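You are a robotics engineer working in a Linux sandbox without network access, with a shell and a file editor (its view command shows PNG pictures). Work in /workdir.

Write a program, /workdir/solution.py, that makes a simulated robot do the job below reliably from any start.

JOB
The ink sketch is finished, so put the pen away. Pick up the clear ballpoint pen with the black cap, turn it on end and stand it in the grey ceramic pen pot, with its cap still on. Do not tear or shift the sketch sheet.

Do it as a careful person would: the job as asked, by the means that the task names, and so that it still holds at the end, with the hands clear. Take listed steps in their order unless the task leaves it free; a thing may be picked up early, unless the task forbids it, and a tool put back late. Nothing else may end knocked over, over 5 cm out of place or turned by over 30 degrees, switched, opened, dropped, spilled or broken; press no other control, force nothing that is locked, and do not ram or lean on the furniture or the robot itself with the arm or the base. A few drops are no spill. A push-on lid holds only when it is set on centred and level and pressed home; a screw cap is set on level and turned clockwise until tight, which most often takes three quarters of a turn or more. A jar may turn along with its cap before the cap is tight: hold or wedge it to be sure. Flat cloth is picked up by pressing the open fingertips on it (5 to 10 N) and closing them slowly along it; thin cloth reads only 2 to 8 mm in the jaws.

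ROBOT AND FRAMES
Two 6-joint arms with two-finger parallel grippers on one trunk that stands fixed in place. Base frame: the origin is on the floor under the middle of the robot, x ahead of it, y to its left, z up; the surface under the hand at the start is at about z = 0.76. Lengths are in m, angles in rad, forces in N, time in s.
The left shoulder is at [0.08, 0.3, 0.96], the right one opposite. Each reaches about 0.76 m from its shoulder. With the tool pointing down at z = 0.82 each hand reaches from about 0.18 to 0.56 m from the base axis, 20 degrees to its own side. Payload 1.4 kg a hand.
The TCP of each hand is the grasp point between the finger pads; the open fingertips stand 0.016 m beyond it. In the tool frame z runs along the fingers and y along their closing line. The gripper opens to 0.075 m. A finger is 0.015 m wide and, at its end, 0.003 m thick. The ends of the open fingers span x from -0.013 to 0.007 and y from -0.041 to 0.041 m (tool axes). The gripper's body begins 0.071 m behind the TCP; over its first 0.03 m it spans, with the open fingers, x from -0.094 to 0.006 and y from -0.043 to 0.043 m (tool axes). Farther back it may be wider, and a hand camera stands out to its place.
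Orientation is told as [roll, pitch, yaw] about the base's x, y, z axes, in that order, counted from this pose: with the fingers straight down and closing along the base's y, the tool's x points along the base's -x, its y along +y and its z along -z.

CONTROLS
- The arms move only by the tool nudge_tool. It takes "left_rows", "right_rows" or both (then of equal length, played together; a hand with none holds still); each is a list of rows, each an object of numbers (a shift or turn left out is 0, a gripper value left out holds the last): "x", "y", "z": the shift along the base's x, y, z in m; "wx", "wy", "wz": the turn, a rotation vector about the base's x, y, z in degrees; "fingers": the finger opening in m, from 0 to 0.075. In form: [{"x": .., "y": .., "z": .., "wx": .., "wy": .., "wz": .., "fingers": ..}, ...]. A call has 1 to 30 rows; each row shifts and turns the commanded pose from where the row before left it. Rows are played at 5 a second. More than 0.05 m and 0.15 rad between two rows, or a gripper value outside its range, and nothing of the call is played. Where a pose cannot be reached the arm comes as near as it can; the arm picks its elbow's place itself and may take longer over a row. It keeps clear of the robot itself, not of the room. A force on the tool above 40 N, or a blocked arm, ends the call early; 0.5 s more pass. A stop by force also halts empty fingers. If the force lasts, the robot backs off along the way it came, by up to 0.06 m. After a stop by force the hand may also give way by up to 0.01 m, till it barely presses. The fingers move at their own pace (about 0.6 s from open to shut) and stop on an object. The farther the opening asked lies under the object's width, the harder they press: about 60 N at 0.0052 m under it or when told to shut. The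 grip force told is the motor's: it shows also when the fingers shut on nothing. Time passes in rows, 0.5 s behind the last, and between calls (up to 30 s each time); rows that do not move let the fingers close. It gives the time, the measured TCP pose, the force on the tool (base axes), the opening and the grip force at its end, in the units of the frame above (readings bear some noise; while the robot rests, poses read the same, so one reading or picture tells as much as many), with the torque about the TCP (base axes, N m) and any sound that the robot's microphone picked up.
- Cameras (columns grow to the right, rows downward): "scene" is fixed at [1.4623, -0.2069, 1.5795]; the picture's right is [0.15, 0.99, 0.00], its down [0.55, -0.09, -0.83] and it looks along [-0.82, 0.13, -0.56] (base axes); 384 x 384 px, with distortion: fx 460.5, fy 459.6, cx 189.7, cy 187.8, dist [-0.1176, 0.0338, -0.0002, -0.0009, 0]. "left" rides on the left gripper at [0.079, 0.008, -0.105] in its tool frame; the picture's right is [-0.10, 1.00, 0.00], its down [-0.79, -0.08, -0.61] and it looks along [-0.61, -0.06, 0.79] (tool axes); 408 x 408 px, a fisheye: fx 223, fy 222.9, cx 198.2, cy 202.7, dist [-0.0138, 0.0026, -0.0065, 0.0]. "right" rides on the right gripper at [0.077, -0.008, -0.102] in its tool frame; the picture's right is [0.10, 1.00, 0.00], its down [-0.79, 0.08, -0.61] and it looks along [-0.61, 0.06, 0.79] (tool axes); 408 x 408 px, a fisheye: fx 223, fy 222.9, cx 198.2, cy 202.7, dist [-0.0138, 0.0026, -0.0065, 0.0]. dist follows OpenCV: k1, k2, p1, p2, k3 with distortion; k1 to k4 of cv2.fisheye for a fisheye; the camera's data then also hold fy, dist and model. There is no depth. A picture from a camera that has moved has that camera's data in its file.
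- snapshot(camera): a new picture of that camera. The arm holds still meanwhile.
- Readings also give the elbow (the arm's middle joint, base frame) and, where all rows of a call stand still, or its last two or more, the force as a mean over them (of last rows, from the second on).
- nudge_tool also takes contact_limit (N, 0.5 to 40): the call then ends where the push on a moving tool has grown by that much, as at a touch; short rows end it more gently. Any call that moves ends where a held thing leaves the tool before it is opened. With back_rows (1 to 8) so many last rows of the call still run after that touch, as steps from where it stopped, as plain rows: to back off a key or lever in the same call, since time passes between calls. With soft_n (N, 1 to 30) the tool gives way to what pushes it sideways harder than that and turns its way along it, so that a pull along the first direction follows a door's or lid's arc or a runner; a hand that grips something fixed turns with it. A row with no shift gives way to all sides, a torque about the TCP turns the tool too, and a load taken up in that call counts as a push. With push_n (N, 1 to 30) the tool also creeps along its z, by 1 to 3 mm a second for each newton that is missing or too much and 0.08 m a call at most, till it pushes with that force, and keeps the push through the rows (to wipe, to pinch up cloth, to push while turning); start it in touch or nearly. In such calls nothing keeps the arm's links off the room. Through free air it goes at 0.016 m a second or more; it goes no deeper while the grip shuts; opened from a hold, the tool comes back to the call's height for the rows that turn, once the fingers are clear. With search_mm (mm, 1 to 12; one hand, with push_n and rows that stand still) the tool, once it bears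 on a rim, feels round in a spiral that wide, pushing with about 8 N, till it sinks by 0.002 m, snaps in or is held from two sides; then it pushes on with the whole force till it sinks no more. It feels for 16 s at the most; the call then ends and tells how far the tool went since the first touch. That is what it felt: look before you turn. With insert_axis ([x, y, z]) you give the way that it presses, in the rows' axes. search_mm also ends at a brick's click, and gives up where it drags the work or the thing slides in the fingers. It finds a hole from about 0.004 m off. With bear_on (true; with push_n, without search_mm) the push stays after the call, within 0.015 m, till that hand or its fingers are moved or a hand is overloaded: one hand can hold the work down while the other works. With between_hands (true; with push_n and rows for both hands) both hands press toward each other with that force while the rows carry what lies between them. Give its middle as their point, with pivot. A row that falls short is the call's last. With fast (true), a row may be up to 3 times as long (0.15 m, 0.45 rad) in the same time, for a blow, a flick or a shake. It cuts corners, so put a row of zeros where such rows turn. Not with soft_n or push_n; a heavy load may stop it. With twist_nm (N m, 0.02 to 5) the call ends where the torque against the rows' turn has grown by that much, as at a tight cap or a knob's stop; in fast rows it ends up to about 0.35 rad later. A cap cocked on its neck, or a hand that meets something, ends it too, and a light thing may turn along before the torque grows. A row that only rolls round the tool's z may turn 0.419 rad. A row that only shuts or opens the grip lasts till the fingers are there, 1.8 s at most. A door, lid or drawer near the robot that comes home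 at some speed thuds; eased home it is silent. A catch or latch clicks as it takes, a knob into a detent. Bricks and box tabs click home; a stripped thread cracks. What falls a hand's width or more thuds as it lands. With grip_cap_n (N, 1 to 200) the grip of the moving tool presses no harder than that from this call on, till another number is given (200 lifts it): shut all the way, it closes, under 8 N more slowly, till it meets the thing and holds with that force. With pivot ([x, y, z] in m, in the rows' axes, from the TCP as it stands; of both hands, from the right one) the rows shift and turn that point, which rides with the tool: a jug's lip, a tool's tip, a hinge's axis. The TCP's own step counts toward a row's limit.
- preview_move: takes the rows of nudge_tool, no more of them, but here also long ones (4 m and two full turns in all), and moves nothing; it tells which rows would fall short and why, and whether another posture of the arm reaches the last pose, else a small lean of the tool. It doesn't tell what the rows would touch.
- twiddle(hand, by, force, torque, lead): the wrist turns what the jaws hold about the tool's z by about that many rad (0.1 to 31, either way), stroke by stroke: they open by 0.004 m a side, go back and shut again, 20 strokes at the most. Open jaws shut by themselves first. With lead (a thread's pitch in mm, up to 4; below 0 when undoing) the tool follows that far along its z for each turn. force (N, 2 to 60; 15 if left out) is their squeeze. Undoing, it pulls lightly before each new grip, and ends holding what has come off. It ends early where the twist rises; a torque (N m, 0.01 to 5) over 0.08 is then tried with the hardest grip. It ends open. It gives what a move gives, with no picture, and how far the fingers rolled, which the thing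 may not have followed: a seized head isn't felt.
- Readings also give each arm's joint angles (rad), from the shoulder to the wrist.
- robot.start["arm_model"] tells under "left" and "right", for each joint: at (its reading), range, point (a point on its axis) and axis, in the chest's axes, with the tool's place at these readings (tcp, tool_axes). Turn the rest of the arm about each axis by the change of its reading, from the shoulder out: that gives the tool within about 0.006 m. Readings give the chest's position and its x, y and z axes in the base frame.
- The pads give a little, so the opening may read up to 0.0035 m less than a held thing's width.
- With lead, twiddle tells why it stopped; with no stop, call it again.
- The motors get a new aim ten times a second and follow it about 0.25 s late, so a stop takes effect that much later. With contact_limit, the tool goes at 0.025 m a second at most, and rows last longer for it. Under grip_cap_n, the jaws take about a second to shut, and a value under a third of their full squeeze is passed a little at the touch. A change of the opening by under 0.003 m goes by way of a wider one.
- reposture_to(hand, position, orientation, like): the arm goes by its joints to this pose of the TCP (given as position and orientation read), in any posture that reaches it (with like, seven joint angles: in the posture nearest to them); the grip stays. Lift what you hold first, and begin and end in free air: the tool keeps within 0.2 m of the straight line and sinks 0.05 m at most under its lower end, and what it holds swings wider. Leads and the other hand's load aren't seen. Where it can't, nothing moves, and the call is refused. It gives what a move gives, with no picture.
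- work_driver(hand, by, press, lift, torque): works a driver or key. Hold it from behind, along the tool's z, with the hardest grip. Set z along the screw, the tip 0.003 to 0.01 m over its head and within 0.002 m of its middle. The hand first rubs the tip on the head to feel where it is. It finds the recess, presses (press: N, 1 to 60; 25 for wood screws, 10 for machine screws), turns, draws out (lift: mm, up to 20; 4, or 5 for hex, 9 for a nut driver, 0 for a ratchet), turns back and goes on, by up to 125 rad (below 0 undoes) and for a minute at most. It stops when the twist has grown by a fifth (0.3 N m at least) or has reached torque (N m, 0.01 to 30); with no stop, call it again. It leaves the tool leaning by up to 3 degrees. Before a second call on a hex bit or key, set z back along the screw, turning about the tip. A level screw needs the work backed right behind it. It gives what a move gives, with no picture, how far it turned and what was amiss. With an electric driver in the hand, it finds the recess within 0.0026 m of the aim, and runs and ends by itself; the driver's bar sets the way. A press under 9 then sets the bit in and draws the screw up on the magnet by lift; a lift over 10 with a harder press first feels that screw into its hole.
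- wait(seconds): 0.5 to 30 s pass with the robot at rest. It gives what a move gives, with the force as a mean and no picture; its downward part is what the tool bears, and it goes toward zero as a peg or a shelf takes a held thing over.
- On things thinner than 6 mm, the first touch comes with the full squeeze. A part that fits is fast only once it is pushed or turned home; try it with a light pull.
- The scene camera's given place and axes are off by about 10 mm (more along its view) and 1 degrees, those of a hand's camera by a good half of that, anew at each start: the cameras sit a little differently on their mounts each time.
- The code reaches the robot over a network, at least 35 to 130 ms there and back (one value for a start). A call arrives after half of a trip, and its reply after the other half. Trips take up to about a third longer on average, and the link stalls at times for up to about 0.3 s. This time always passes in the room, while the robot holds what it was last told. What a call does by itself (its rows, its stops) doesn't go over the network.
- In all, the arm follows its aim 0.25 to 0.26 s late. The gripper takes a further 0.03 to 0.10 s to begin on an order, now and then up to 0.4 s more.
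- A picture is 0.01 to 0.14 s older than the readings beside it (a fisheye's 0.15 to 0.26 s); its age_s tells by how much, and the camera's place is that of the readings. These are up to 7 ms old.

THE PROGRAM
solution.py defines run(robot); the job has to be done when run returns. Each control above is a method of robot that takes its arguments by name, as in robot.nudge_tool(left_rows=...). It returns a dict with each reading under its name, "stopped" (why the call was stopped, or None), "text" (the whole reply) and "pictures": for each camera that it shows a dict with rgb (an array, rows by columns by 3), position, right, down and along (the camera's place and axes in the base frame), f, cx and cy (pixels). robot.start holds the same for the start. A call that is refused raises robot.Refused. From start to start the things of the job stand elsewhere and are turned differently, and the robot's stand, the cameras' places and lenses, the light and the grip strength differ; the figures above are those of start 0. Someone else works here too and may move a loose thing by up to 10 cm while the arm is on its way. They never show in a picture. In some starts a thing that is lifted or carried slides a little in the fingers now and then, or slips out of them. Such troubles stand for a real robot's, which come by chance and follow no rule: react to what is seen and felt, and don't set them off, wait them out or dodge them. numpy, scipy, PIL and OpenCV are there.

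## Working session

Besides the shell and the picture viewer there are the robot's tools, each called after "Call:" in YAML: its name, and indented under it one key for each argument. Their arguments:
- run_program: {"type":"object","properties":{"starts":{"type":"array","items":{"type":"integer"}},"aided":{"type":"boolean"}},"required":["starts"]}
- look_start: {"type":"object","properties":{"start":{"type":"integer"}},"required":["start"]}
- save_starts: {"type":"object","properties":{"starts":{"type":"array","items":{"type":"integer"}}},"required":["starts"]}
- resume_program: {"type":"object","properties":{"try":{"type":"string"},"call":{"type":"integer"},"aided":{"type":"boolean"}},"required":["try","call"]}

Start 0 reads:
time: 0.0
left_position: [0.3994, 0.2989, 0.8853]
left_orientation: [0.001, -0.01, -0.01]
left_force: [-0.2, 0.1, 0.2]
left_moment: [0.03, -0.04, -0.01]
left_gripper_width: 0.075
left_grip_force: 0.1
left_joint angles: [0.005, 0.466, 0.0, 1.625, 1.04, 1.573, -0.007]
left_elbow: [0.1989, 0.299, 1.196]
right_position: [0.3941, -0.3019, 0.8845]
right_orientation: [-0.004, 0.012, 0.002]
right_force: [0.4, 0.9, 0.3]
right_moment: [0.03, 0.0, 0.01]
right_gripper_width: 0.075
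right_grip_force: 0.0
right_joint angles: [-0.003, 0.468, 0.0, 1.63, 1.056, 1.574, -0.005]
right_elbow: [0.1989, -0.3, 1.1959]
chest position: [0.0001, 0.0, 0.96]
chest axes: [[1.0, 0.0, 0.0], [0.0, 1.0, 0.0], [0.0, 0.0, 1.0]]
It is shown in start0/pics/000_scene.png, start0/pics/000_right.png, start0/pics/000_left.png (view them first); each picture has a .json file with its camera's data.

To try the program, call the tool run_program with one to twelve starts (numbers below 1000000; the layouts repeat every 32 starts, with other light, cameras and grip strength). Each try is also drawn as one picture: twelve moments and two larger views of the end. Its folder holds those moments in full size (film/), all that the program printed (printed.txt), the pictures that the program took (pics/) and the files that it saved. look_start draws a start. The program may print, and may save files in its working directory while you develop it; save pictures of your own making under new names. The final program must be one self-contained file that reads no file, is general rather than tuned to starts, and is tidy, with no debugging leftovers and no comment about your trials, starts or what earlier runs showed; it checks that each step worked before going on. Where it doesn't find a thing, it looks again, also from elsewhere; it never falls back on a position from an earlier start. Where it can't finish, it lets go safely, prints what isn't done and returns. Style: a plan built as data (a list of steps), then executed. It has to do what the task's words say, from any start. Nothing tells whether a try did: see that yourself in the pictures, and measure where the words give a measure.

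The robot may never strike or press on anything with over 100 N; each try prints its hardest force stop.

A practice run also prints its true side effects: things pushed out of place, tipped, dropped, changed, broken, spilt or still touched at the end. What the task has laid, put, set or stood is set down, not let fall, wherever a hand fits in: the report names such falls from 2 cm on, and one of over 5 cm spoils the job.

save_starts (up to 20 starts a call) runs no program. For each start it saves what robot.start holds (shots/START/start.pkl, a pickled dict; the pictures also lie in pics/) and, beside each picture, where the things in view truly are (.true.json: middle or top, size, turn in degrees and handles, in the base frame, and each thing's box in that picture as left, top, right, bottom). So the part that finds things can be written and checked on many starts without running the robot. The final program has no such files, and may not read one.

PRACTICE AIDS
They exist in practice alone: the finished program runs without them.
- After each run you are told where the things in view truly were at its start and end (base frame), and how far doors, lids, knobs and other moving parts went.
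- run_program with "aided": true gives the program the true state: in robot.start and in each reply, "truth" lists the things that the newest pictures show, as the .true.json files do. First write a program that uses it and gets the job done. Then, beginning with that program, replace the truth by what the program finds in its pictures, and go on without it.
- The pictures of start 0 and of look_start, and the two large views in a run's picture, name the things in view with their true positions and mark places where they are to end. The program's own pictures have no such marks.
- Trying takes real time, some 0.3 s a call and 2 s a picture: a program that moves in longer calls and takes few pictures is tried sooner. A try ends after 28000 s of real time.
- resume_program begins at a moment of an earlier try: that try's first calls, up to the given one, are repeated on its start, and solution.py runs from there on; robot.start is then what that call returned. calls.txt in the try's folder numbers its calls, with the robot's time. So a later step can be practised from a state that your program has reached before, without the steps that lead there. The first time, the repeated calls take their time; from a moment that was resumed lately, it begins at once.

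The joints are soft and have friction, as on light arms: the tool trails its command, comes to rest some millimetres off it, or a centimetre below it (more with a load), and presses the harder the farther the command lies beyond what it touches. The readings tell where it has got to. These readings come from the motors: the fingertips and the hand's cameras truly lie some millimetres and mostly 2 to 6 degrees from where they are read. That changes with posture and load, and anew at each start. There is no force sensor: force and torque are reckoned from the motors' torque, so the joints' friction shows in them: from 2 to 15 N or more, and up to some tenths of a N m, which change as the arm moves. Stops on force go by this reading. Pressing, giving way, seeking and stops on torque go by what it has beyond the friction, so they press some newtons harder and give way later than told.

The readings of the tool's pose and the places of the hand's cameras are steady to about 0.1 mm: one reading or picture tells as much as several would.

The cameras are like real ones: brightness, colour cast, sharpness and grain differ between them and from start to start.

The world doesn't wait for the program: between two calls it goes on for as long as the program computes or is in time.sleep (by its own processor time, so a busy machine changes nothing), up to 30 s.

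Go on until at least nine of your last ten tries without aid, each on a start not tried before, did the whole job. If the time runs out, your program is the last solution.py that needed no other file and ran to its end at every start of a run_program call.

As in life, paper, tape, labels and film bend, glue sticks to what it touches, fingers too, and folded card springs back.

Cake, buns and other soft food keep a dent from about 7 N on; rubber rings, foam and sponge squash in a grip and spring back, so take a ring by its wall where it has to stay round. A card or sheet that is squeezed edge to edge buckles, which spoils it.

```bash
cd /workdir; ls -laR . | head -50; cat start0/pics/*.json; nproc; python3 -c "import cv2, scipy, numpy; print(cv2.__version__, scipy.__version__, numpy.__version__)"
```

```text
.:
total 16
drwxr-xr-x  4 agent agent 4096 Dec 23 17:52 .
drwxr-xr-x 22 root  root  4096 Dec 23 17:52 ..
drwxr-xr-x  2 agent agent 4096 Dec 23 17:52 pics
drwxr-xr-x  3 agent agent 4096 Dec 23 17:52 start0

./pics:
total 8
drwxr-xr-x 2 agent agent 4096 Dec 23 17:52 .
drwxr-xr-x 4 agent agent 4096 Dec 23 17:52 ..

./start0:
total 12
drwxr-xr-x 3 agent agent 4096 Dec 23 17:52 .
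drwxr-xr-x 4 agent agent 4096 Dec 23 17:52 ..
drwxr-xr-x 2 agent agent 4096 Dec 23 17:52 pics

./start0/pics:
total 696
drwxr-xr-x 2 agent agent   4096 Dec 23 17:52 .
drwxr-xr-x 3 agent agent   4096 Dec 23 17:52 ..
-rw-r--r-- 1 agent agent    272 Jan  1  1970 000_left.json
-rw-r--r-- 1 agent agent 258642 Jan  1  1970 000_left.png
-rw-r--r-- 1 agent agent    273 Jan  1  1970 000_right.json
-rw-r--r-- 1 agent agent 214948 Jan  1  1970 000_right.png
-rw-r--r-- 1 agent agent    277 Jan  1  1970 000_scene.json
-rw-r--r-- 1 agent agent 210522 Jan  1  1970 000_scene.png
{"position": [0.3183, 0.3076, 0.9893], "right": [0.1084, 0.9941, 0.0023], "down": [0.7819, -0.0867, 0.6174], "along": [0.614, -0.0651, -0.7866], "f": 223.0, "cx": 198.2, "cy": 202.7, "fy": 222.9, "dist": [-0.0138, 0.0026, -0.0065, 0.0], "model": "fisheye", "age_s": 0.216}{"position": [0.3183, -0.3088, 0.9872], "right": [-0.0993, 0.995, -0.0017], "down": [0.7954, 0.0804, 0.6007], "along": [0.5979, 0.0584, -0.7995], "f": 223.0, "cx": 198.2, "cy": 202.7, "fy": 222.9, "dist": [-0.0138, 0.0026, -0.0065, 0.0], "model": "fisheye", "age_s": 0.193}{"position": [1.4623, -0.2069, 1.5795], "right": [0.1527, 0.9883, 0.0], "down": [0.5525, -0.0854, -0.8291], "along": [-0.8194, 0.1266, -0.559], "f": 460.5, "cx": 189.7, "cy": 187.8, "fy": 459.6, "dist": [-0.1176, 0.0338, -0.0002, -0.0009, 0], "model": "radial", "age_s": 0.025}2
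4.12.0 1.16.1 2.3.5
```

View /workdir/start0/pics/000_scene.png

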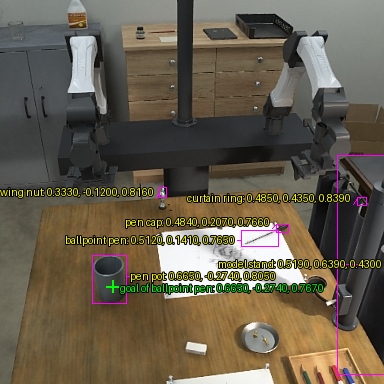

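View /workdir/start0/pics/000_right.png

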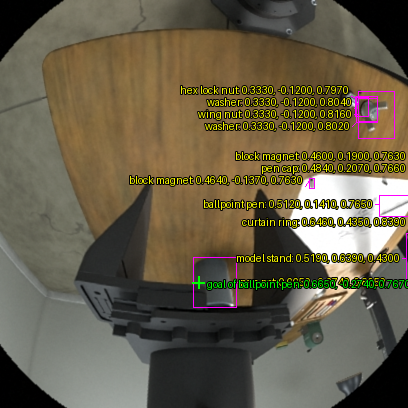

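View /workdir/start0/pics/000_left.png

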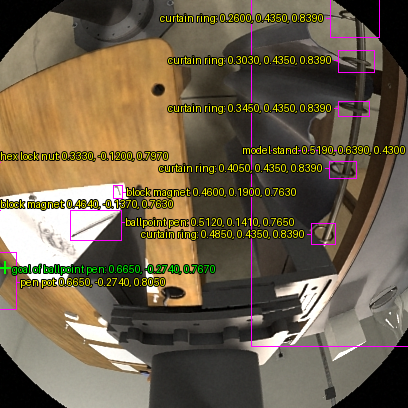

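Call:
save_starts:
  starts: [0,1,2,3,4,5,6,7,8,9,10,11,12,13,14,15,16,17,18,19]

```text
shots/0: start.pkl, pics/000_scene.true.json, pics/000_right.true.json, pics/000_left.true.json
shots/1: start.pkl, pics/000_scene.true.json, pics/000_right.true.json, pics/000_left.true.json
shots/2: start.pkl, pics/000_scene.true.json, pics/000_right.true.json, pics/000_left.true.json
shots/3: start.pkl, pics/000_scene.true.json, pics/000_right.true.json, pics/000_left.true.json
shots/4: start.pkl, pics/000_scene.true.json, pics/000_right.true.json, pics/000_left.true.json
shots/5: start.pkl, pics/000_scene.true.json, pics/000_right.true.json, pics/000_left.true.json
shots/6: start.pkl, pics/000_scene.true.json, pics/000_right.true.json, pics/000_left.true.json
shots/7: start.pkl, pics/000_scene.true.json, pics/000_right.true.json, pics/000_left.true.json
shots/8: start.pkl, pics/000_scene.true.json, pics/000_right.true.json, pics/000_left.true.json
shots/9: start.pkl, pics/000_scene.true.json, pics/000_right.true.json, pics/000_left.true.json
shots/10: start.pkl, pics/000_scene.true.json, pics/000_right.true.json, pics/000_left.true.json
shots/11: start.pkl, pics/000_scene.true.json, pics/000_right.true.json, pics/000_left.true.json
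shots/12: start.pkl, pics/000_scene.true.json, pics/000_right.true.json, pics/000_left.true.json
shots/13: start.pkl, pics/000_scene.true.json, pics/000_right.true.json, pics/000_left.true.json
shots/14: start.pkl, pics/000_scene.true.json, pics/000_right.true.json, pics/000_left.true.json
shots/15: start.pkl, pics/000_scene.true.json, pics/000_right.true.json, pics/000_left.true.json
shots/16: start.pkl, pics/000_scene.true.json, pics/000_right.true.json, pics/000_left.true.json
shots/17: start.pkl, pics/000_scene.true.json, pics/000_right.true.json, pics/000_left.true.json
shots/18: start.pkl, pics/000_scene.true.json, pics/000_right.true.json, pics/000_left.true.json
shots/19: start.pkl, pics/000_scene.true.json, pics/000_right.true.json, pics/000_left.true.json
```

```bash
cd /workdir; ls -R shots/0; cat shots/0/pics/000_scene.true.json; python3 -c "
import pickle
d=pickle.load(open('shots/0/start.pkl','rb'))
for k,v in d.items():
    if k=='pictures':
        for c,p in v.items():
            print(c,{a:(b if a!='rgb' else b.shape) for a,b in p.items()})
    else: print(k,':',v)
"
```

```text
shots/0:
pics
start.pkl

shots/0/pics:
000_left.json
000_left.png
000_left.true.json
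000_right.json
000_right.png
000_right.true.json
000_scene.json
000_scene.png
000_scene.true.json
{"time_s": 0.0, "things": [{"name": "ballpoint pen", "centre": [0.512, 0.141, 0.765], "size": [0.008, 0.008, 0.146], "yaw": -51.0, "tilt": 89, "foot_top_z": [0.76, 0.769], "box": [241, 230, 278, 246]}, {"name": "pen pot", "centre": [0.665, -0.274, 0.805], "size": [0.07, 0.068, 0.09], "yaw": 172.0, "tilt": 0, "foot_top_z": [0.76, 0.85], "box": [92, 255, 126, 303]}, {"name": "model stand", "centre": [0.519, 0.639, 0.43], "size": [0.586, 0.422, 0.86], "yaw": 0.0, "tilt": 0, "foot_top_z": [0.0, 0.86], "box": [337, 155, 391, 374]}, {"name": "curtain ring", "centre": [0.405, 0.435, 0.839], "moves": "slides", "axis": [1.0, 0.0, 0.0], "now": 0.0, "shut_open": [0.0, -0.15]}, {"name": "curtain ring", "centre": [0.345, 0.435, 0.839], "moves": "slides", "axis": [1.0, 0.0, 0.0], "now": -0.0, "shut_open": [0.0, -0.094]}, {"name": "curtain ring", "centre": [0.485, 0.435, 0.839], "moves": "slides", "axis": [1.0, 0.0, 0.0], "now": 0.0, "shut_open": [0.0, -0.226], "box": [357, 197, 366, 205]}, {"name": "pen cap", "centre": [0.484, 0.207, 0.766], "size": [0.011, 0.012, 0.038], "yaw": -50.0, "tilt": 89, "foot_top_z": [0.76, 0.771], "box": [276, 224, 288, 232]}, {"name": "curtain ring", "centre": [0.303, 0.435, 0.839], "moves": "slides", "axis": [1.0, 0.0, 0.0], "now": -0.0, "shut_open": [0.0, -0.056]}, {"name": "block magnet", "centre": [0.46, 0.19, 0.763], "size": [0.015, 0.005, 0.006], "yaw": 3.0, "tilt": 0, "foot_top_z": [0.76, 0.766]}, {"name": "curtain ring", "centre": [0.26, 0.435, 0.839], "moves": "slides", "axis": [1.0, 0.0, 0.0], "now": -0.0, "shut_open": [0.0, -0.017]}, {"name": "wing nut", "centre": [0.333, -0.12, 0.816], "size": [0.039, 0.019, 0.021], "yaw": 0.0, "tilt": 0, "foot_top_z":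 [0.805, 0.826], "box": [159, 187, 166, 197]}, {"name": "washer", "centre": [0.333, -0.12, 0.804], "size": [0.021, 0.021, 0.002], "yaw": 0.0, "tilt": 0, "foot_top_z": [0.803, 0.805]}, {"name": "washer", "centre": [0.333, -0.12, 0.802], "size": [0.022, 0.022, 0.002], "yaw": 0.0, "tilt": 0, "foot_top_z": [0.801, 0.803]}, {"name": "hex lock nut", "centre": [0.333, -0.12, 0.797], "size": [0.018, 0.02, 0.008], "yaw": 0.0, "tilt": 0, "foot_top_z": [0.793, 0.801]}, {"name": "block magnet", "centre": [0.464, -0.137, 0.763], "size": [0.015, 0.005, 0.006], "yaw": 24.0, "tilt": 0, "foot_top_z": [0.76, 0.766]}, {"name": "curtain ring", "centre": [0.646, 0.435, 0.839], "moves": "slides", "axis": [1.0, 0.0, 0.0], "now": 0.0, "shut_open": [0.0, -0.379]}]}stopped : None
text : time: 0.0
left_position: [0.3994, 0.2989, 0.8853]
left_orientation: [0.001, -0.01, -0.01]
left_force: [-0.2, 0.1, 0.2]
left_moment: [0.03, -0.04, -0.01]
left_gripper_width: 0.075
left_grip_force: 0.1
left_joint angles: [0.005, 0.466, 0.0, 1.625, 1.04, 1.573, -0.007]
left_elbow: [0.1989, 0.299, 1.196]
right_position: [0.3941, -0.3019, 0.8845]
right_orientation: [-0.004, 0.012, 0.002]
right_force: [0.4, 0.9, 0.3]
right_moment: [0.03, 0.0, 0.01]
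right_gripper_width: 0.075
right_grip_force: 0.0
right_joint angles: [-0.003, 0.468, 0.0, 1.63, 1.056, 1.574, -0.005]
right_elbow: [0.1989, -0.3, 1.1959]
chest position: [0.0001, 0.0, 0.96]
chest axes: [[1.0, 0.0, 0.0], [0.0, 1.0, 0.0], [0.0, 0.0, 1.0]]
time : 0.0
left_position : [0.3994, 0.2989, 0.8853]
left_orientation : [0.001, -0.01, -0.01]
left_force : [-0.2, 0.1, 0.2]
left_moment : [0.03, -0.04, -0.01]
left_gripper_width : 0.075
left_grip_force : 0.1
left_joint angles : [0.005, 0.466, 0.0, 1.625, 1.04, 1.573, -0.007]
left_elbow : [0.1989, 0.299, 1.196]
right_position : [0.3941, -0.3019, 0.8845]
right_orientation : [-0.004, 0.012, 0.002]
right_force : [0.4, 0.9, 0.3]
right_moment : [0.03, 0.0, 0.01]
right_gripper_width : 0.075
right_grip_force : 0.0
right_joint angles : [-0.003, 0.468, 0.0, 1.63, 1.056, 1.574, -0.005]
right_elbow : [0.1989, -0.3, 1.1959]
chest position : [0.0001, 0.0, 0.96]
chest axes : [[1.0, 0.0, 0.0], [0.0, 1.0, 0.0], [0.0, 0.0, 1.0]]
scene {'position': array([ 1.4623, -0.2069,  1.5795]), 'right': array([0.1527, 0.9883, 0.    ]), 'down': array([ 0.5525, -0.0854, -0.8291]), 'along': array([-0.8194,  0.1266, -0.559 ]), 'f': 460.5, 'cx': 189.7, 'cy': 187.8, 'fy': 459.6, 'dist': array([-0.1176,  0.0338, -0.0002, -0.0009,  0.    ]), 'model': 'radial', 'age_s': 0.025, 'rgb': (384, 384, 3)}
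right {'position': array([ 0.3183, -0.3088,  0.9872]), 'right': array([-0.0993,  0.995 , -0.0017]), 'down': array([0.7954, 0.0804, 0.6007]), 'along': array([ 0.5979,  0.0584, -0.7995]), 'f': 223.0, 'cx': 198.2, 'cy': 202.7, 'fy': 222.9, 'dist': array([-0.0138,  0.0026, -0.0065,  0.    ]), 'model': 'fisheye', 'age_s': 0.193, 'rgb': (408, 408, 3)}
left {'position': array([0.3183, 0.3076, 0.9893]), 'right': array([0.1084, 0.9941, 0.0023]), 'down': array([ 0.7819, -0.0867,  0.6174]), 'along': array([ 0.614 , -0.0651, -0.7866]), 'f': 223.0, 'cx': 198.2, 'cy': 202.7, 'fy': 222.9, 'dist': array([-0.0138,  0.0026, -0.0065,  0.    ]), 'model': 'fisheye', 'age_s': 0.216, 'rgb': (408, 408, 3)}
arm_model : {'left': {'at': [0.00471, 0.466, 0.0, 1.62543, 1.04022, 1.57237, -0.00611], 'range': [[-2.58309, 3.01942], [-1.53589, 2.05949], [0.0, 0.0], [0.03491, 3.05433], [-1.53589, 1.53589], [0.03491, 3.10669], [-2.05949, 2.05949]], 'point': [[0.06, 0.3, -0.0409], [0.08, 0.2999, 0.0], [0.08, 0.2999, 0.0], [0.1986, 0.2993, 0.2359], [0.441, 0.2982, 0.166], [0.4812, 0.298, 0.0924], [0.4421, 0.2983, 0.0567]], 'axis': [[0.0, 0.0, -1.0], [0.0046, 1.0, 0.0], [0.0, 0.0, 0.0], [0.0046, 1.0, 0.0], [0.0046, 1.0, 0.0], [0.9999, -0.0046, 0.01], [-0.01, -0.0015, 1.0]], 'slides': [False, False, False, False, False, False, False], 'tcp': [0.3994, 0.299, -0.0747], 'tool_axes': [[-0.9999, 0.0108, -0.01], [0.0108, 0.9999, 0.0016], [0.01, 0.0015, -1.0]]}, 'right': {'at': [-0.00367, 0.46775, 0.0, 1.62996, 1.0554, 1.57411, -0.00576], 'range': [[-2.58309, 3.01942], [-1.53589, 2.05949], [0.0, 0.0], [0.03491, 3.05433], [-1.53589, 1.53589], [0.03491, 3.10669], [-2.05949, 2.05949]], 'point': [[0.06, -0.3, -0.0409], [0.08, -0.3, 0.0], [0.08, -0.3, 0.0], [0.199, -0.3005, 0.2357], [0.441, -0.3014, 0.1643], [0.4796, -0.3015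, 0.0899], [0.4397, -0.3015, 0.055]], 'axis': [[0.0, 0.0, 1.0], [0.0037, 1.0, 0.0], [0.0, 0.0, 0.0], [0.0037, 1.0, 0.0], [0.0037, 1.0, 0.0], [-0.9999, 0.0037, 0.0114], [-0.0114, -0.0032, -0.9999]], 'slides': [False, False, False, False, False, False, False], 'tcp': [0.3942, -0.302, -0.0754], 'tool_axes': [[-0.9999, -0.0021, 0.0114], [-0.0021, 1.0, -0.0032], [-0.0114, -0.0032, -0.9999]]}}
```

Call:
save_starts:
  starts: [20,21,22,23]

```text
shots/20: start.pkl, pics/000_scene.true.json, pics/000_right.true.json, pics/000_left.true.json
shots/21: start.pkl, pics/000_scene.true.json, pics/000_right.true.json, pics/000_left.true.json
shots/22: start.pkl, pics/000_scene.true.json, pics/000_right.true.json, pics/000_left.true.json
shots/23: start.pkl, pics/000_scene.true.json, pics/000_right.true.json, pics/000_left.true.json
```

```bash
cd /workdir; mkdir -p dev; cat > dev/summ.py <<'E'
import json,pickle,numpy as np,glob,os
from PIL import Image
S=sorted(int(s) for s in os.listdir('shots'))
for s in S:
    d=pickle.load(open(f'shots/{s}/start.pkl','rb'))
    T={}
    for c in ['scene','left','right']:
        for t in json.load(open(f'shots/{s}/pics/000_{c}.true.json'))['things']:
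            T.setdefault(t['name'],t)
    f=lambda n:(T[n]['centre'],T[n].get('yaw'),T[n].get('size')) if n in T else None
    print(s,'pen',f('ballpoint pen'),'cap',f('pen cap')[:2] if f('pen cap') else None,'pot',f('pen pot'))
    print('     ',d['left_position'],d['right_position'],d['chest position'],d['pictures']['scene']['position'],[k for k in T if k not in('ballpoint pen','pen cap','pen pot')])
for k in range(0,len(S),6):
    ims=[Image.fromarray(pickle.load(open(f'shots/{s}/start.pkl','rb'))['pictures']['scene']['rgb']).resize((576,576),Image.LANCZOS) for s in S[k:k+6]]
    M=Image.new('RGB',(576*3,576*2))
    for i,im in enumerate(ims): M.paste(im,(576*(i%3),576*(i//3)))
    M.save(f'dev/m{k//6}.png')
E
python3 dev/summ.py
```

```text
0 pen ([0.512, 0.141, 0.765], -51.0, [0.008, 0.008, 0.146]) cap ([0.484, 0.207, 0.766], -50.0) pot ([0.665, -0.274, 0.805], 172.0, [0.07, 0.068, 0.09])
      [0.3994, 0.2989, 0.8853] [0.3941, -0.3019, 0.8845] [0.0001, 0.0, 0.96] [ 1.4623 -0.2069  1.5795] ['model stand', 'curtain ring', 'block magnet', 'wing nut', 'washer', 'hex lock nut']
1 pen ([0.462, 0.141, 0.765], -51.0, [0.008, 0.008, 0.146]) cap ([0.434, 0.207, 0.766], -50.0) pot ([0.482, -0.262, 0.805], -88.0, [0.07, 0.068, 0.09])
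      [0.3942, 0.3, 0.8873] [0.3979, -0.2996, 0.8847] [0.0001, -0.0001, 0.9601] [0.9418 0.3268 1.4025] ['model stand', 'curtain ring', 'block magnet', 'wing nut', 'washer', 'hex lock nut', 'push pin']
2 pen ([0.562, 0.141, 0.765], -51.0, [0.008, 0.008, 0.146]) cap ([0.534, 0.207, 0.766], -50.0) pot ([0.721, -0.24, 0.805], 167.0, [0.07, 0.068, 0.09])
      [0.3983, 0.3028, 0.8854] [0.3973, -0.2994, 0.8843] [0.0, -0.0001, 0.9601] [0.9123 0.4107 1.5547] ['model stand', 'curtain ring', 'wing nut', 'washer', 'hex lock nut', 'block magnet']
3 pen ([0.562, 0.091, 0.765], -51.0, [0.008, 0.008, 0.146]) cap ([0.534, 0.157, 0.766], -50.0) pot ([0.526, -0.393, 0.805], 177.0, [0.07, 0.068, 0.09])
      [0.3976, 0.3004, 0.8855] [0.3983, -0.3024, 0.8846] [-0.0001, -0.0, 0.96] [1.084  0.2678 1.3841] ['model stand', 'curtain ring', 'wing nut', 'washer', 'hex lock nut', 'block magnet']
4 pen ([0.462, 0.141, 0.765], -51.0, [0.008, 0.008, 0.146]) cap ([0.434, 0.207, 0.766], -50.0) pot ([0.504, -0.363, 0.805], -61.0, [0.07, 0.068, 0.09])
      [0.3969, 0.2976, 0.8855] [0.3983, -0.3027, 0.8847] [-0.0001, 0.0001, 0.96] [ 0.6682 -0.6192  1.5043] ['model stand', 'curtain ring', 'block magnet', 'wing nut', 'washer', 'hex lock nut']
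5 pen ([0.263, 0.391, 0.765], -6.0, [0.008, 0.008, 0.146]) cap ([0.196, 0.418, 0.766], -5.0) pot ([0.548, 0.016, 0.805], 26.0, [0.07, 0.068, 0.09])
      [0.3939, 0.299, 0.8905] [0.3974, -0.3026, 0.8844] [0.0, -0.0, 0.9601] [ 0.7448 -0.3016  1.6212] ['model stand', 'sketch sheet', 'block magnet', 'push pin', 'wing nut', 'washer', 'hex lock nut', 'pin dish', 'eraser']
6 pen ([0.562, 0.141, 0.765], -51.0, [0.008, 0.008, 0.146]) cap ([0.534, 0.207, 0.766], -50.0) pot ([0.677, -0.296, 0.805], -15.0, [0.07, 0.068, 0.09])
      [0.3971, 0.3029, 0.8854] [0.3974, -0.2997, 0.8843] [-0.0001, 0.0001, 0.9599] [0.5595 0.6536 1.4391] ['model stand', 'curtain ring', 'wing nut', 'washer', 'hex lock nut', 'block magnet']
7 pen ([0.512, 0.141, 0.765], -51.0, [0.008, 0.008, 0.146]) cap ([0.484, 0.207, 0.766], -50.0) pot ([0.475, -0.31, 0.805], 47.0, [0.07, 0.068, 0.09])
      [0.3981, 0.2995, 0.8913] [0.3987, -0.3026, 0.8886] [-0.0001, 0.0001, 0.9601] [ 0.8132 -0.409   1.5263] ['model stand', 'curtain ring', 'block magnet', 'wing nut', 'washer', 'hex lock nut']
8 pen ([0.562, 0.141, 0.765], -51.0, [0.008, 0.008, 0.146]) cap ([0.534, 0.207, 0.766], -50.0) pot ([0.653, -0.222, 0.805], 100.0, [0.07, 0.068, 0.09])
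      [0.3974, 0.3014, 0.885] [0.397, -0.2999, 0.8845] [0.0001, 0.0001, 0.9601] [ 1.1448 -0.0341  1.405 ] ['model stand', 'curtain ring', 'wing nut', 'washer', 'hex lock nut', 'block magnet']
9 pen ([0.512, 0.091, 0.765], -51.0, [0.008, 0.008, 0.146]) cap ([0.484, 0.157, 0.766], -50.0) pot ([0.482, -0.375, 0.805], 1.0, [0.07, 0.068, 0.09])
      [0.3979, 0.3012, 0.8856] [0.3973, -0.3023, 0.8848] [-0.0003, -0.0, 0.96] [ 0.5718 -0.5661  1.5983] ['model stand', 'curtain ring', 'wing nut', 'washer', 'hex lock nut', 'block magnet']
10 pen ([0.562, 0.141, 0.765], -51.0, [0.008, 0.008, 0.146]) cap ([0.534, 0.207, 0.766], -50.0) pot ([0.464, -0.223, 0.805], 158.0, [0.07, 0.068, 0.09])
      [0.397, 0.3011, 0.8847] [0.3973, -0.3023, 0.8842] [0.0, -0.0, 0.96] [0.5921 0.4569 1.5805] ['model stand', 'curtain ring', 'wing nut', 'block magnet', 'washer', 'hex lock nut']
11 pen ([0.512, 0.091, 0.765], -51.0, [0.008, 0.008, 0.146]) cap ([0.484, 0.157, 0.766], -50.0) pot ([0.58, -0.283, 0.805], -150.0, [0.07, 0.068, 0.09])
      [0.3975, 0.3021, 0.8857] [0.3975, -0.3026, 0.8848] [-0.0, 0.0, 0.9601] [0.7648 0.3273 1.6232] ['model stand', 'curtain ring', 'wing nut', 'washer', 'hex lock nut', 'block magnet']
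12 pen ([0.462, 0.141, 0.765], -51.0, [0.008, 0.008, 0.146]) cap ([0.434, 0.207, 0.766], -50.0) pot ([0.51, -0.233, 0.805], 53.0, [0.07, 0.068, 0.09])
      [0.3973, 0.3005, 0.8853] [0.3981, -0.3035, 0.8846] [0.0002, -0.0, 0.9599] [0.8993 0.1621 1.522 ] ['model stand', 'curtain ring', 'block magnet', 'wing nut', 'washer', 'hex lock nut', 'push pin']
13 pen ([0.512, 0.141, 0.765], -51.0, [0.008, 0.008, 0.146]) cap ([0.484, 0.207, 0.766], -50.0) pot ([0.473, -0.343, 0.805], -21.0, [0.07, 0.068, 0.09])
      [0.3991, 0.2982, 0.8868] [0.3953, -0.3, 0.8857] [-0.0001, 0.0002, 0.9599] [ 0.1945 -0.5077  1.6079] ['model stand', 'curtain ring', 'block magnet', 'wing nut', 'washer', 'hex lock nut']
14 pen ([0.562, 0.091, 0.765], -51.0, [0.008, 0.008, 0.146]) cap ([0.534, 0.157, 0.766], -50.0) pot ([0.492, -0.267, 0.805], 98.0, [0.07, 0.068, 0.09])
      [0.3981, 0.2991, 0.8859] [0.3975, -0.3031, 0.8846] [-0.0, 0.0002, 0.9601] [0.7768 0.421  1.5179] ['model stand', 'curtain ring', 'wing nut', 'washer', 'hex lock nut', 'block magnet']
15 pen ([0.512, 0.141, 0.765], -51.0, [0.008, 0.008, 0.146]) cap ([0.484, 0.207, 0.766], -50.0) pot ([0.497, -0.264, 0.805], 12.0, [0.07, 0.068, 0.09])
      [0.3971, 0.2977, 0.8848] [0.3974, -0.2994, 0.8845] [-0.0001, 0.0001, 0.9602] [ 1.2309 -0.5093  1.5489] ['model stand', 'curtain ring', 'block magnet', 'wing nut', 'washer', 'hex lock nut']
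16 pen ([0.462, 0.141, 0.765], -51.0, [0.008, 0.008, 0.146]) cap ([0.434, 0.207, 0.766], -50.0) pot ([0.574, -0.237, 0.805], -110.0, [0.07, 0.068, 0.09])
      [0.3984, 0.3011, 0.8864] [0.3946, -0.2998, 0.885] [-0.0001, 0.0001, 0.96] [0.7219 0.4375 1.554 ] ['model stand', 'curtain ring', 'block magnet', 'wing nut', 'washer', 'hex lock nut', 'push pin']
17 pen ([0.512, 0.141, 0.765], -51.0, [0.008, 0.008, 0.146]) cap ([0.484, 0.207, 0.766], -50.0) pot ([0.512, -0.227, 0.805], -136.0, [0.07, 0.068, 0.09])
      [0.3964, 0.2998, 0.8854] [0.3975, -0.3023, 0.8846] [-0.0001, -0.0, 0.9601] [0.8805 0.3676 1.4396] ['model stand', 'curtain ring', 'block magnet', 'wing nut', 'washer', 'hex lock nut']
18 pen ([0.512, 0.091, 0.765], -51.0, [0.008, 0.008, 0.146]) cap ([0.484, 0.157, 0.766], -50.0) pot ([0.45, -0.277, 0.805], -88.0, [0.07, 0.068, 0.09])
      [0.3982, 0.3003, 0.8842] [0.3979, -0.2996, 0.8844] [0.0002, 0.0001, 0.9599] [0.8479 0.4739 1.3757] ['model stand', 'curtain ring', 'wing nut', 'washer', 'hex lock nut', 'block magnet']
19 pen ([0.462, 0.141, 0.765], -51.0, [0.008, 0.008, 0.146]) cap ([0.434, 0.207, 0.766], -50.0) pot ([0.567, -0.259, 0.805], -17.0, [0.07, 0.068, 0.09])
      [0.3943, 0.2988, 0.8881] [0.399, -0.3026, 0.8846] [-0.0, -0.0, 0.9601] [ 0.9359 -0.1315  1.5633] ['model stand', 'curtain ring', 'block magnet', 'wing nut', 'washer', 'hex lock nut', 'push pin']
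20 pen ([0.263, 0.391, 0.765], -6.0, [0.008, 0.008, 0.146]) cap ([0.196, 0.418, 0.766], -5.0) pot ([0.544, 0.025, 0.805], -20.0, [0.07, 0.068, 0.09])
      [0.3938, 0.2992, 0.8915] [0.3939, -0.3016, 0.8842] [-0.0001, -0.0, 0.9599] [ 0.831  -0.3522  1.5163] ['model stand', 'sketch sheet', 'block magnet', 'push pin', 'wing nut', 'washer', 'hex lock nut', 'pin dish', 'eraser']
21 pen ([0.562, 0.141, 0.765], -51.0, [0.008, 0.008, 0.146]) cap ([0.534, 0.207, 0.766], -50.0) pot ([0.595, -0.235, 0.805], -82.0, [0.07, 0.068, 0.09])
      [0.3998, 0.2977, 0.8857] [0.3974, -0.3022, 0.8847] [-0.0001, -0.0001, 0.9601] [ 1.1287 -0.0564  1.3724] ['model stand', 'curtain ring', 'wing nut', 'block magnet', 'washer', 'hex lock nut']
22 pen ([0.512, 0.141, 0.765], -51.0, [0.008, 0.008, 0.146]) cap ([0.484, 0.207, 0.766], -50.0) pot ([0.482, -0.286, 0.805], -19.0, [0.07, 0.068, 0.09])
      [0.3953, 0.2994, 0.8902] [0.3938, -0.3004, 0.8845] [0.0, -0.0, 0.96] [1.1965 0.5191 1.5717] ['model stand', 'curtain ring', 'block magnet', 'wing nut', 'washer', 'hex lock nut']
23 pen ([0.562, 0.141, 0.765], -51.0, [0.008, 0.008, 0.146]) cap ([0.534, 0.207, 0.766], -50.0) pot ([0.712, -0.256, 0.805], 57.0, [0.07, 0.068, 0.09])
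      [0.3934, 0.2979, 0.8902] [0.3974, -0.2994, 0.8843] [-0.0, -0.0001, 0.9601] [ 0.2135 -0.4668  1.5503] ['model stand', 'curtain ring', 'wing nut', 'washer', 'hex lock nut', 'block magnet']
```

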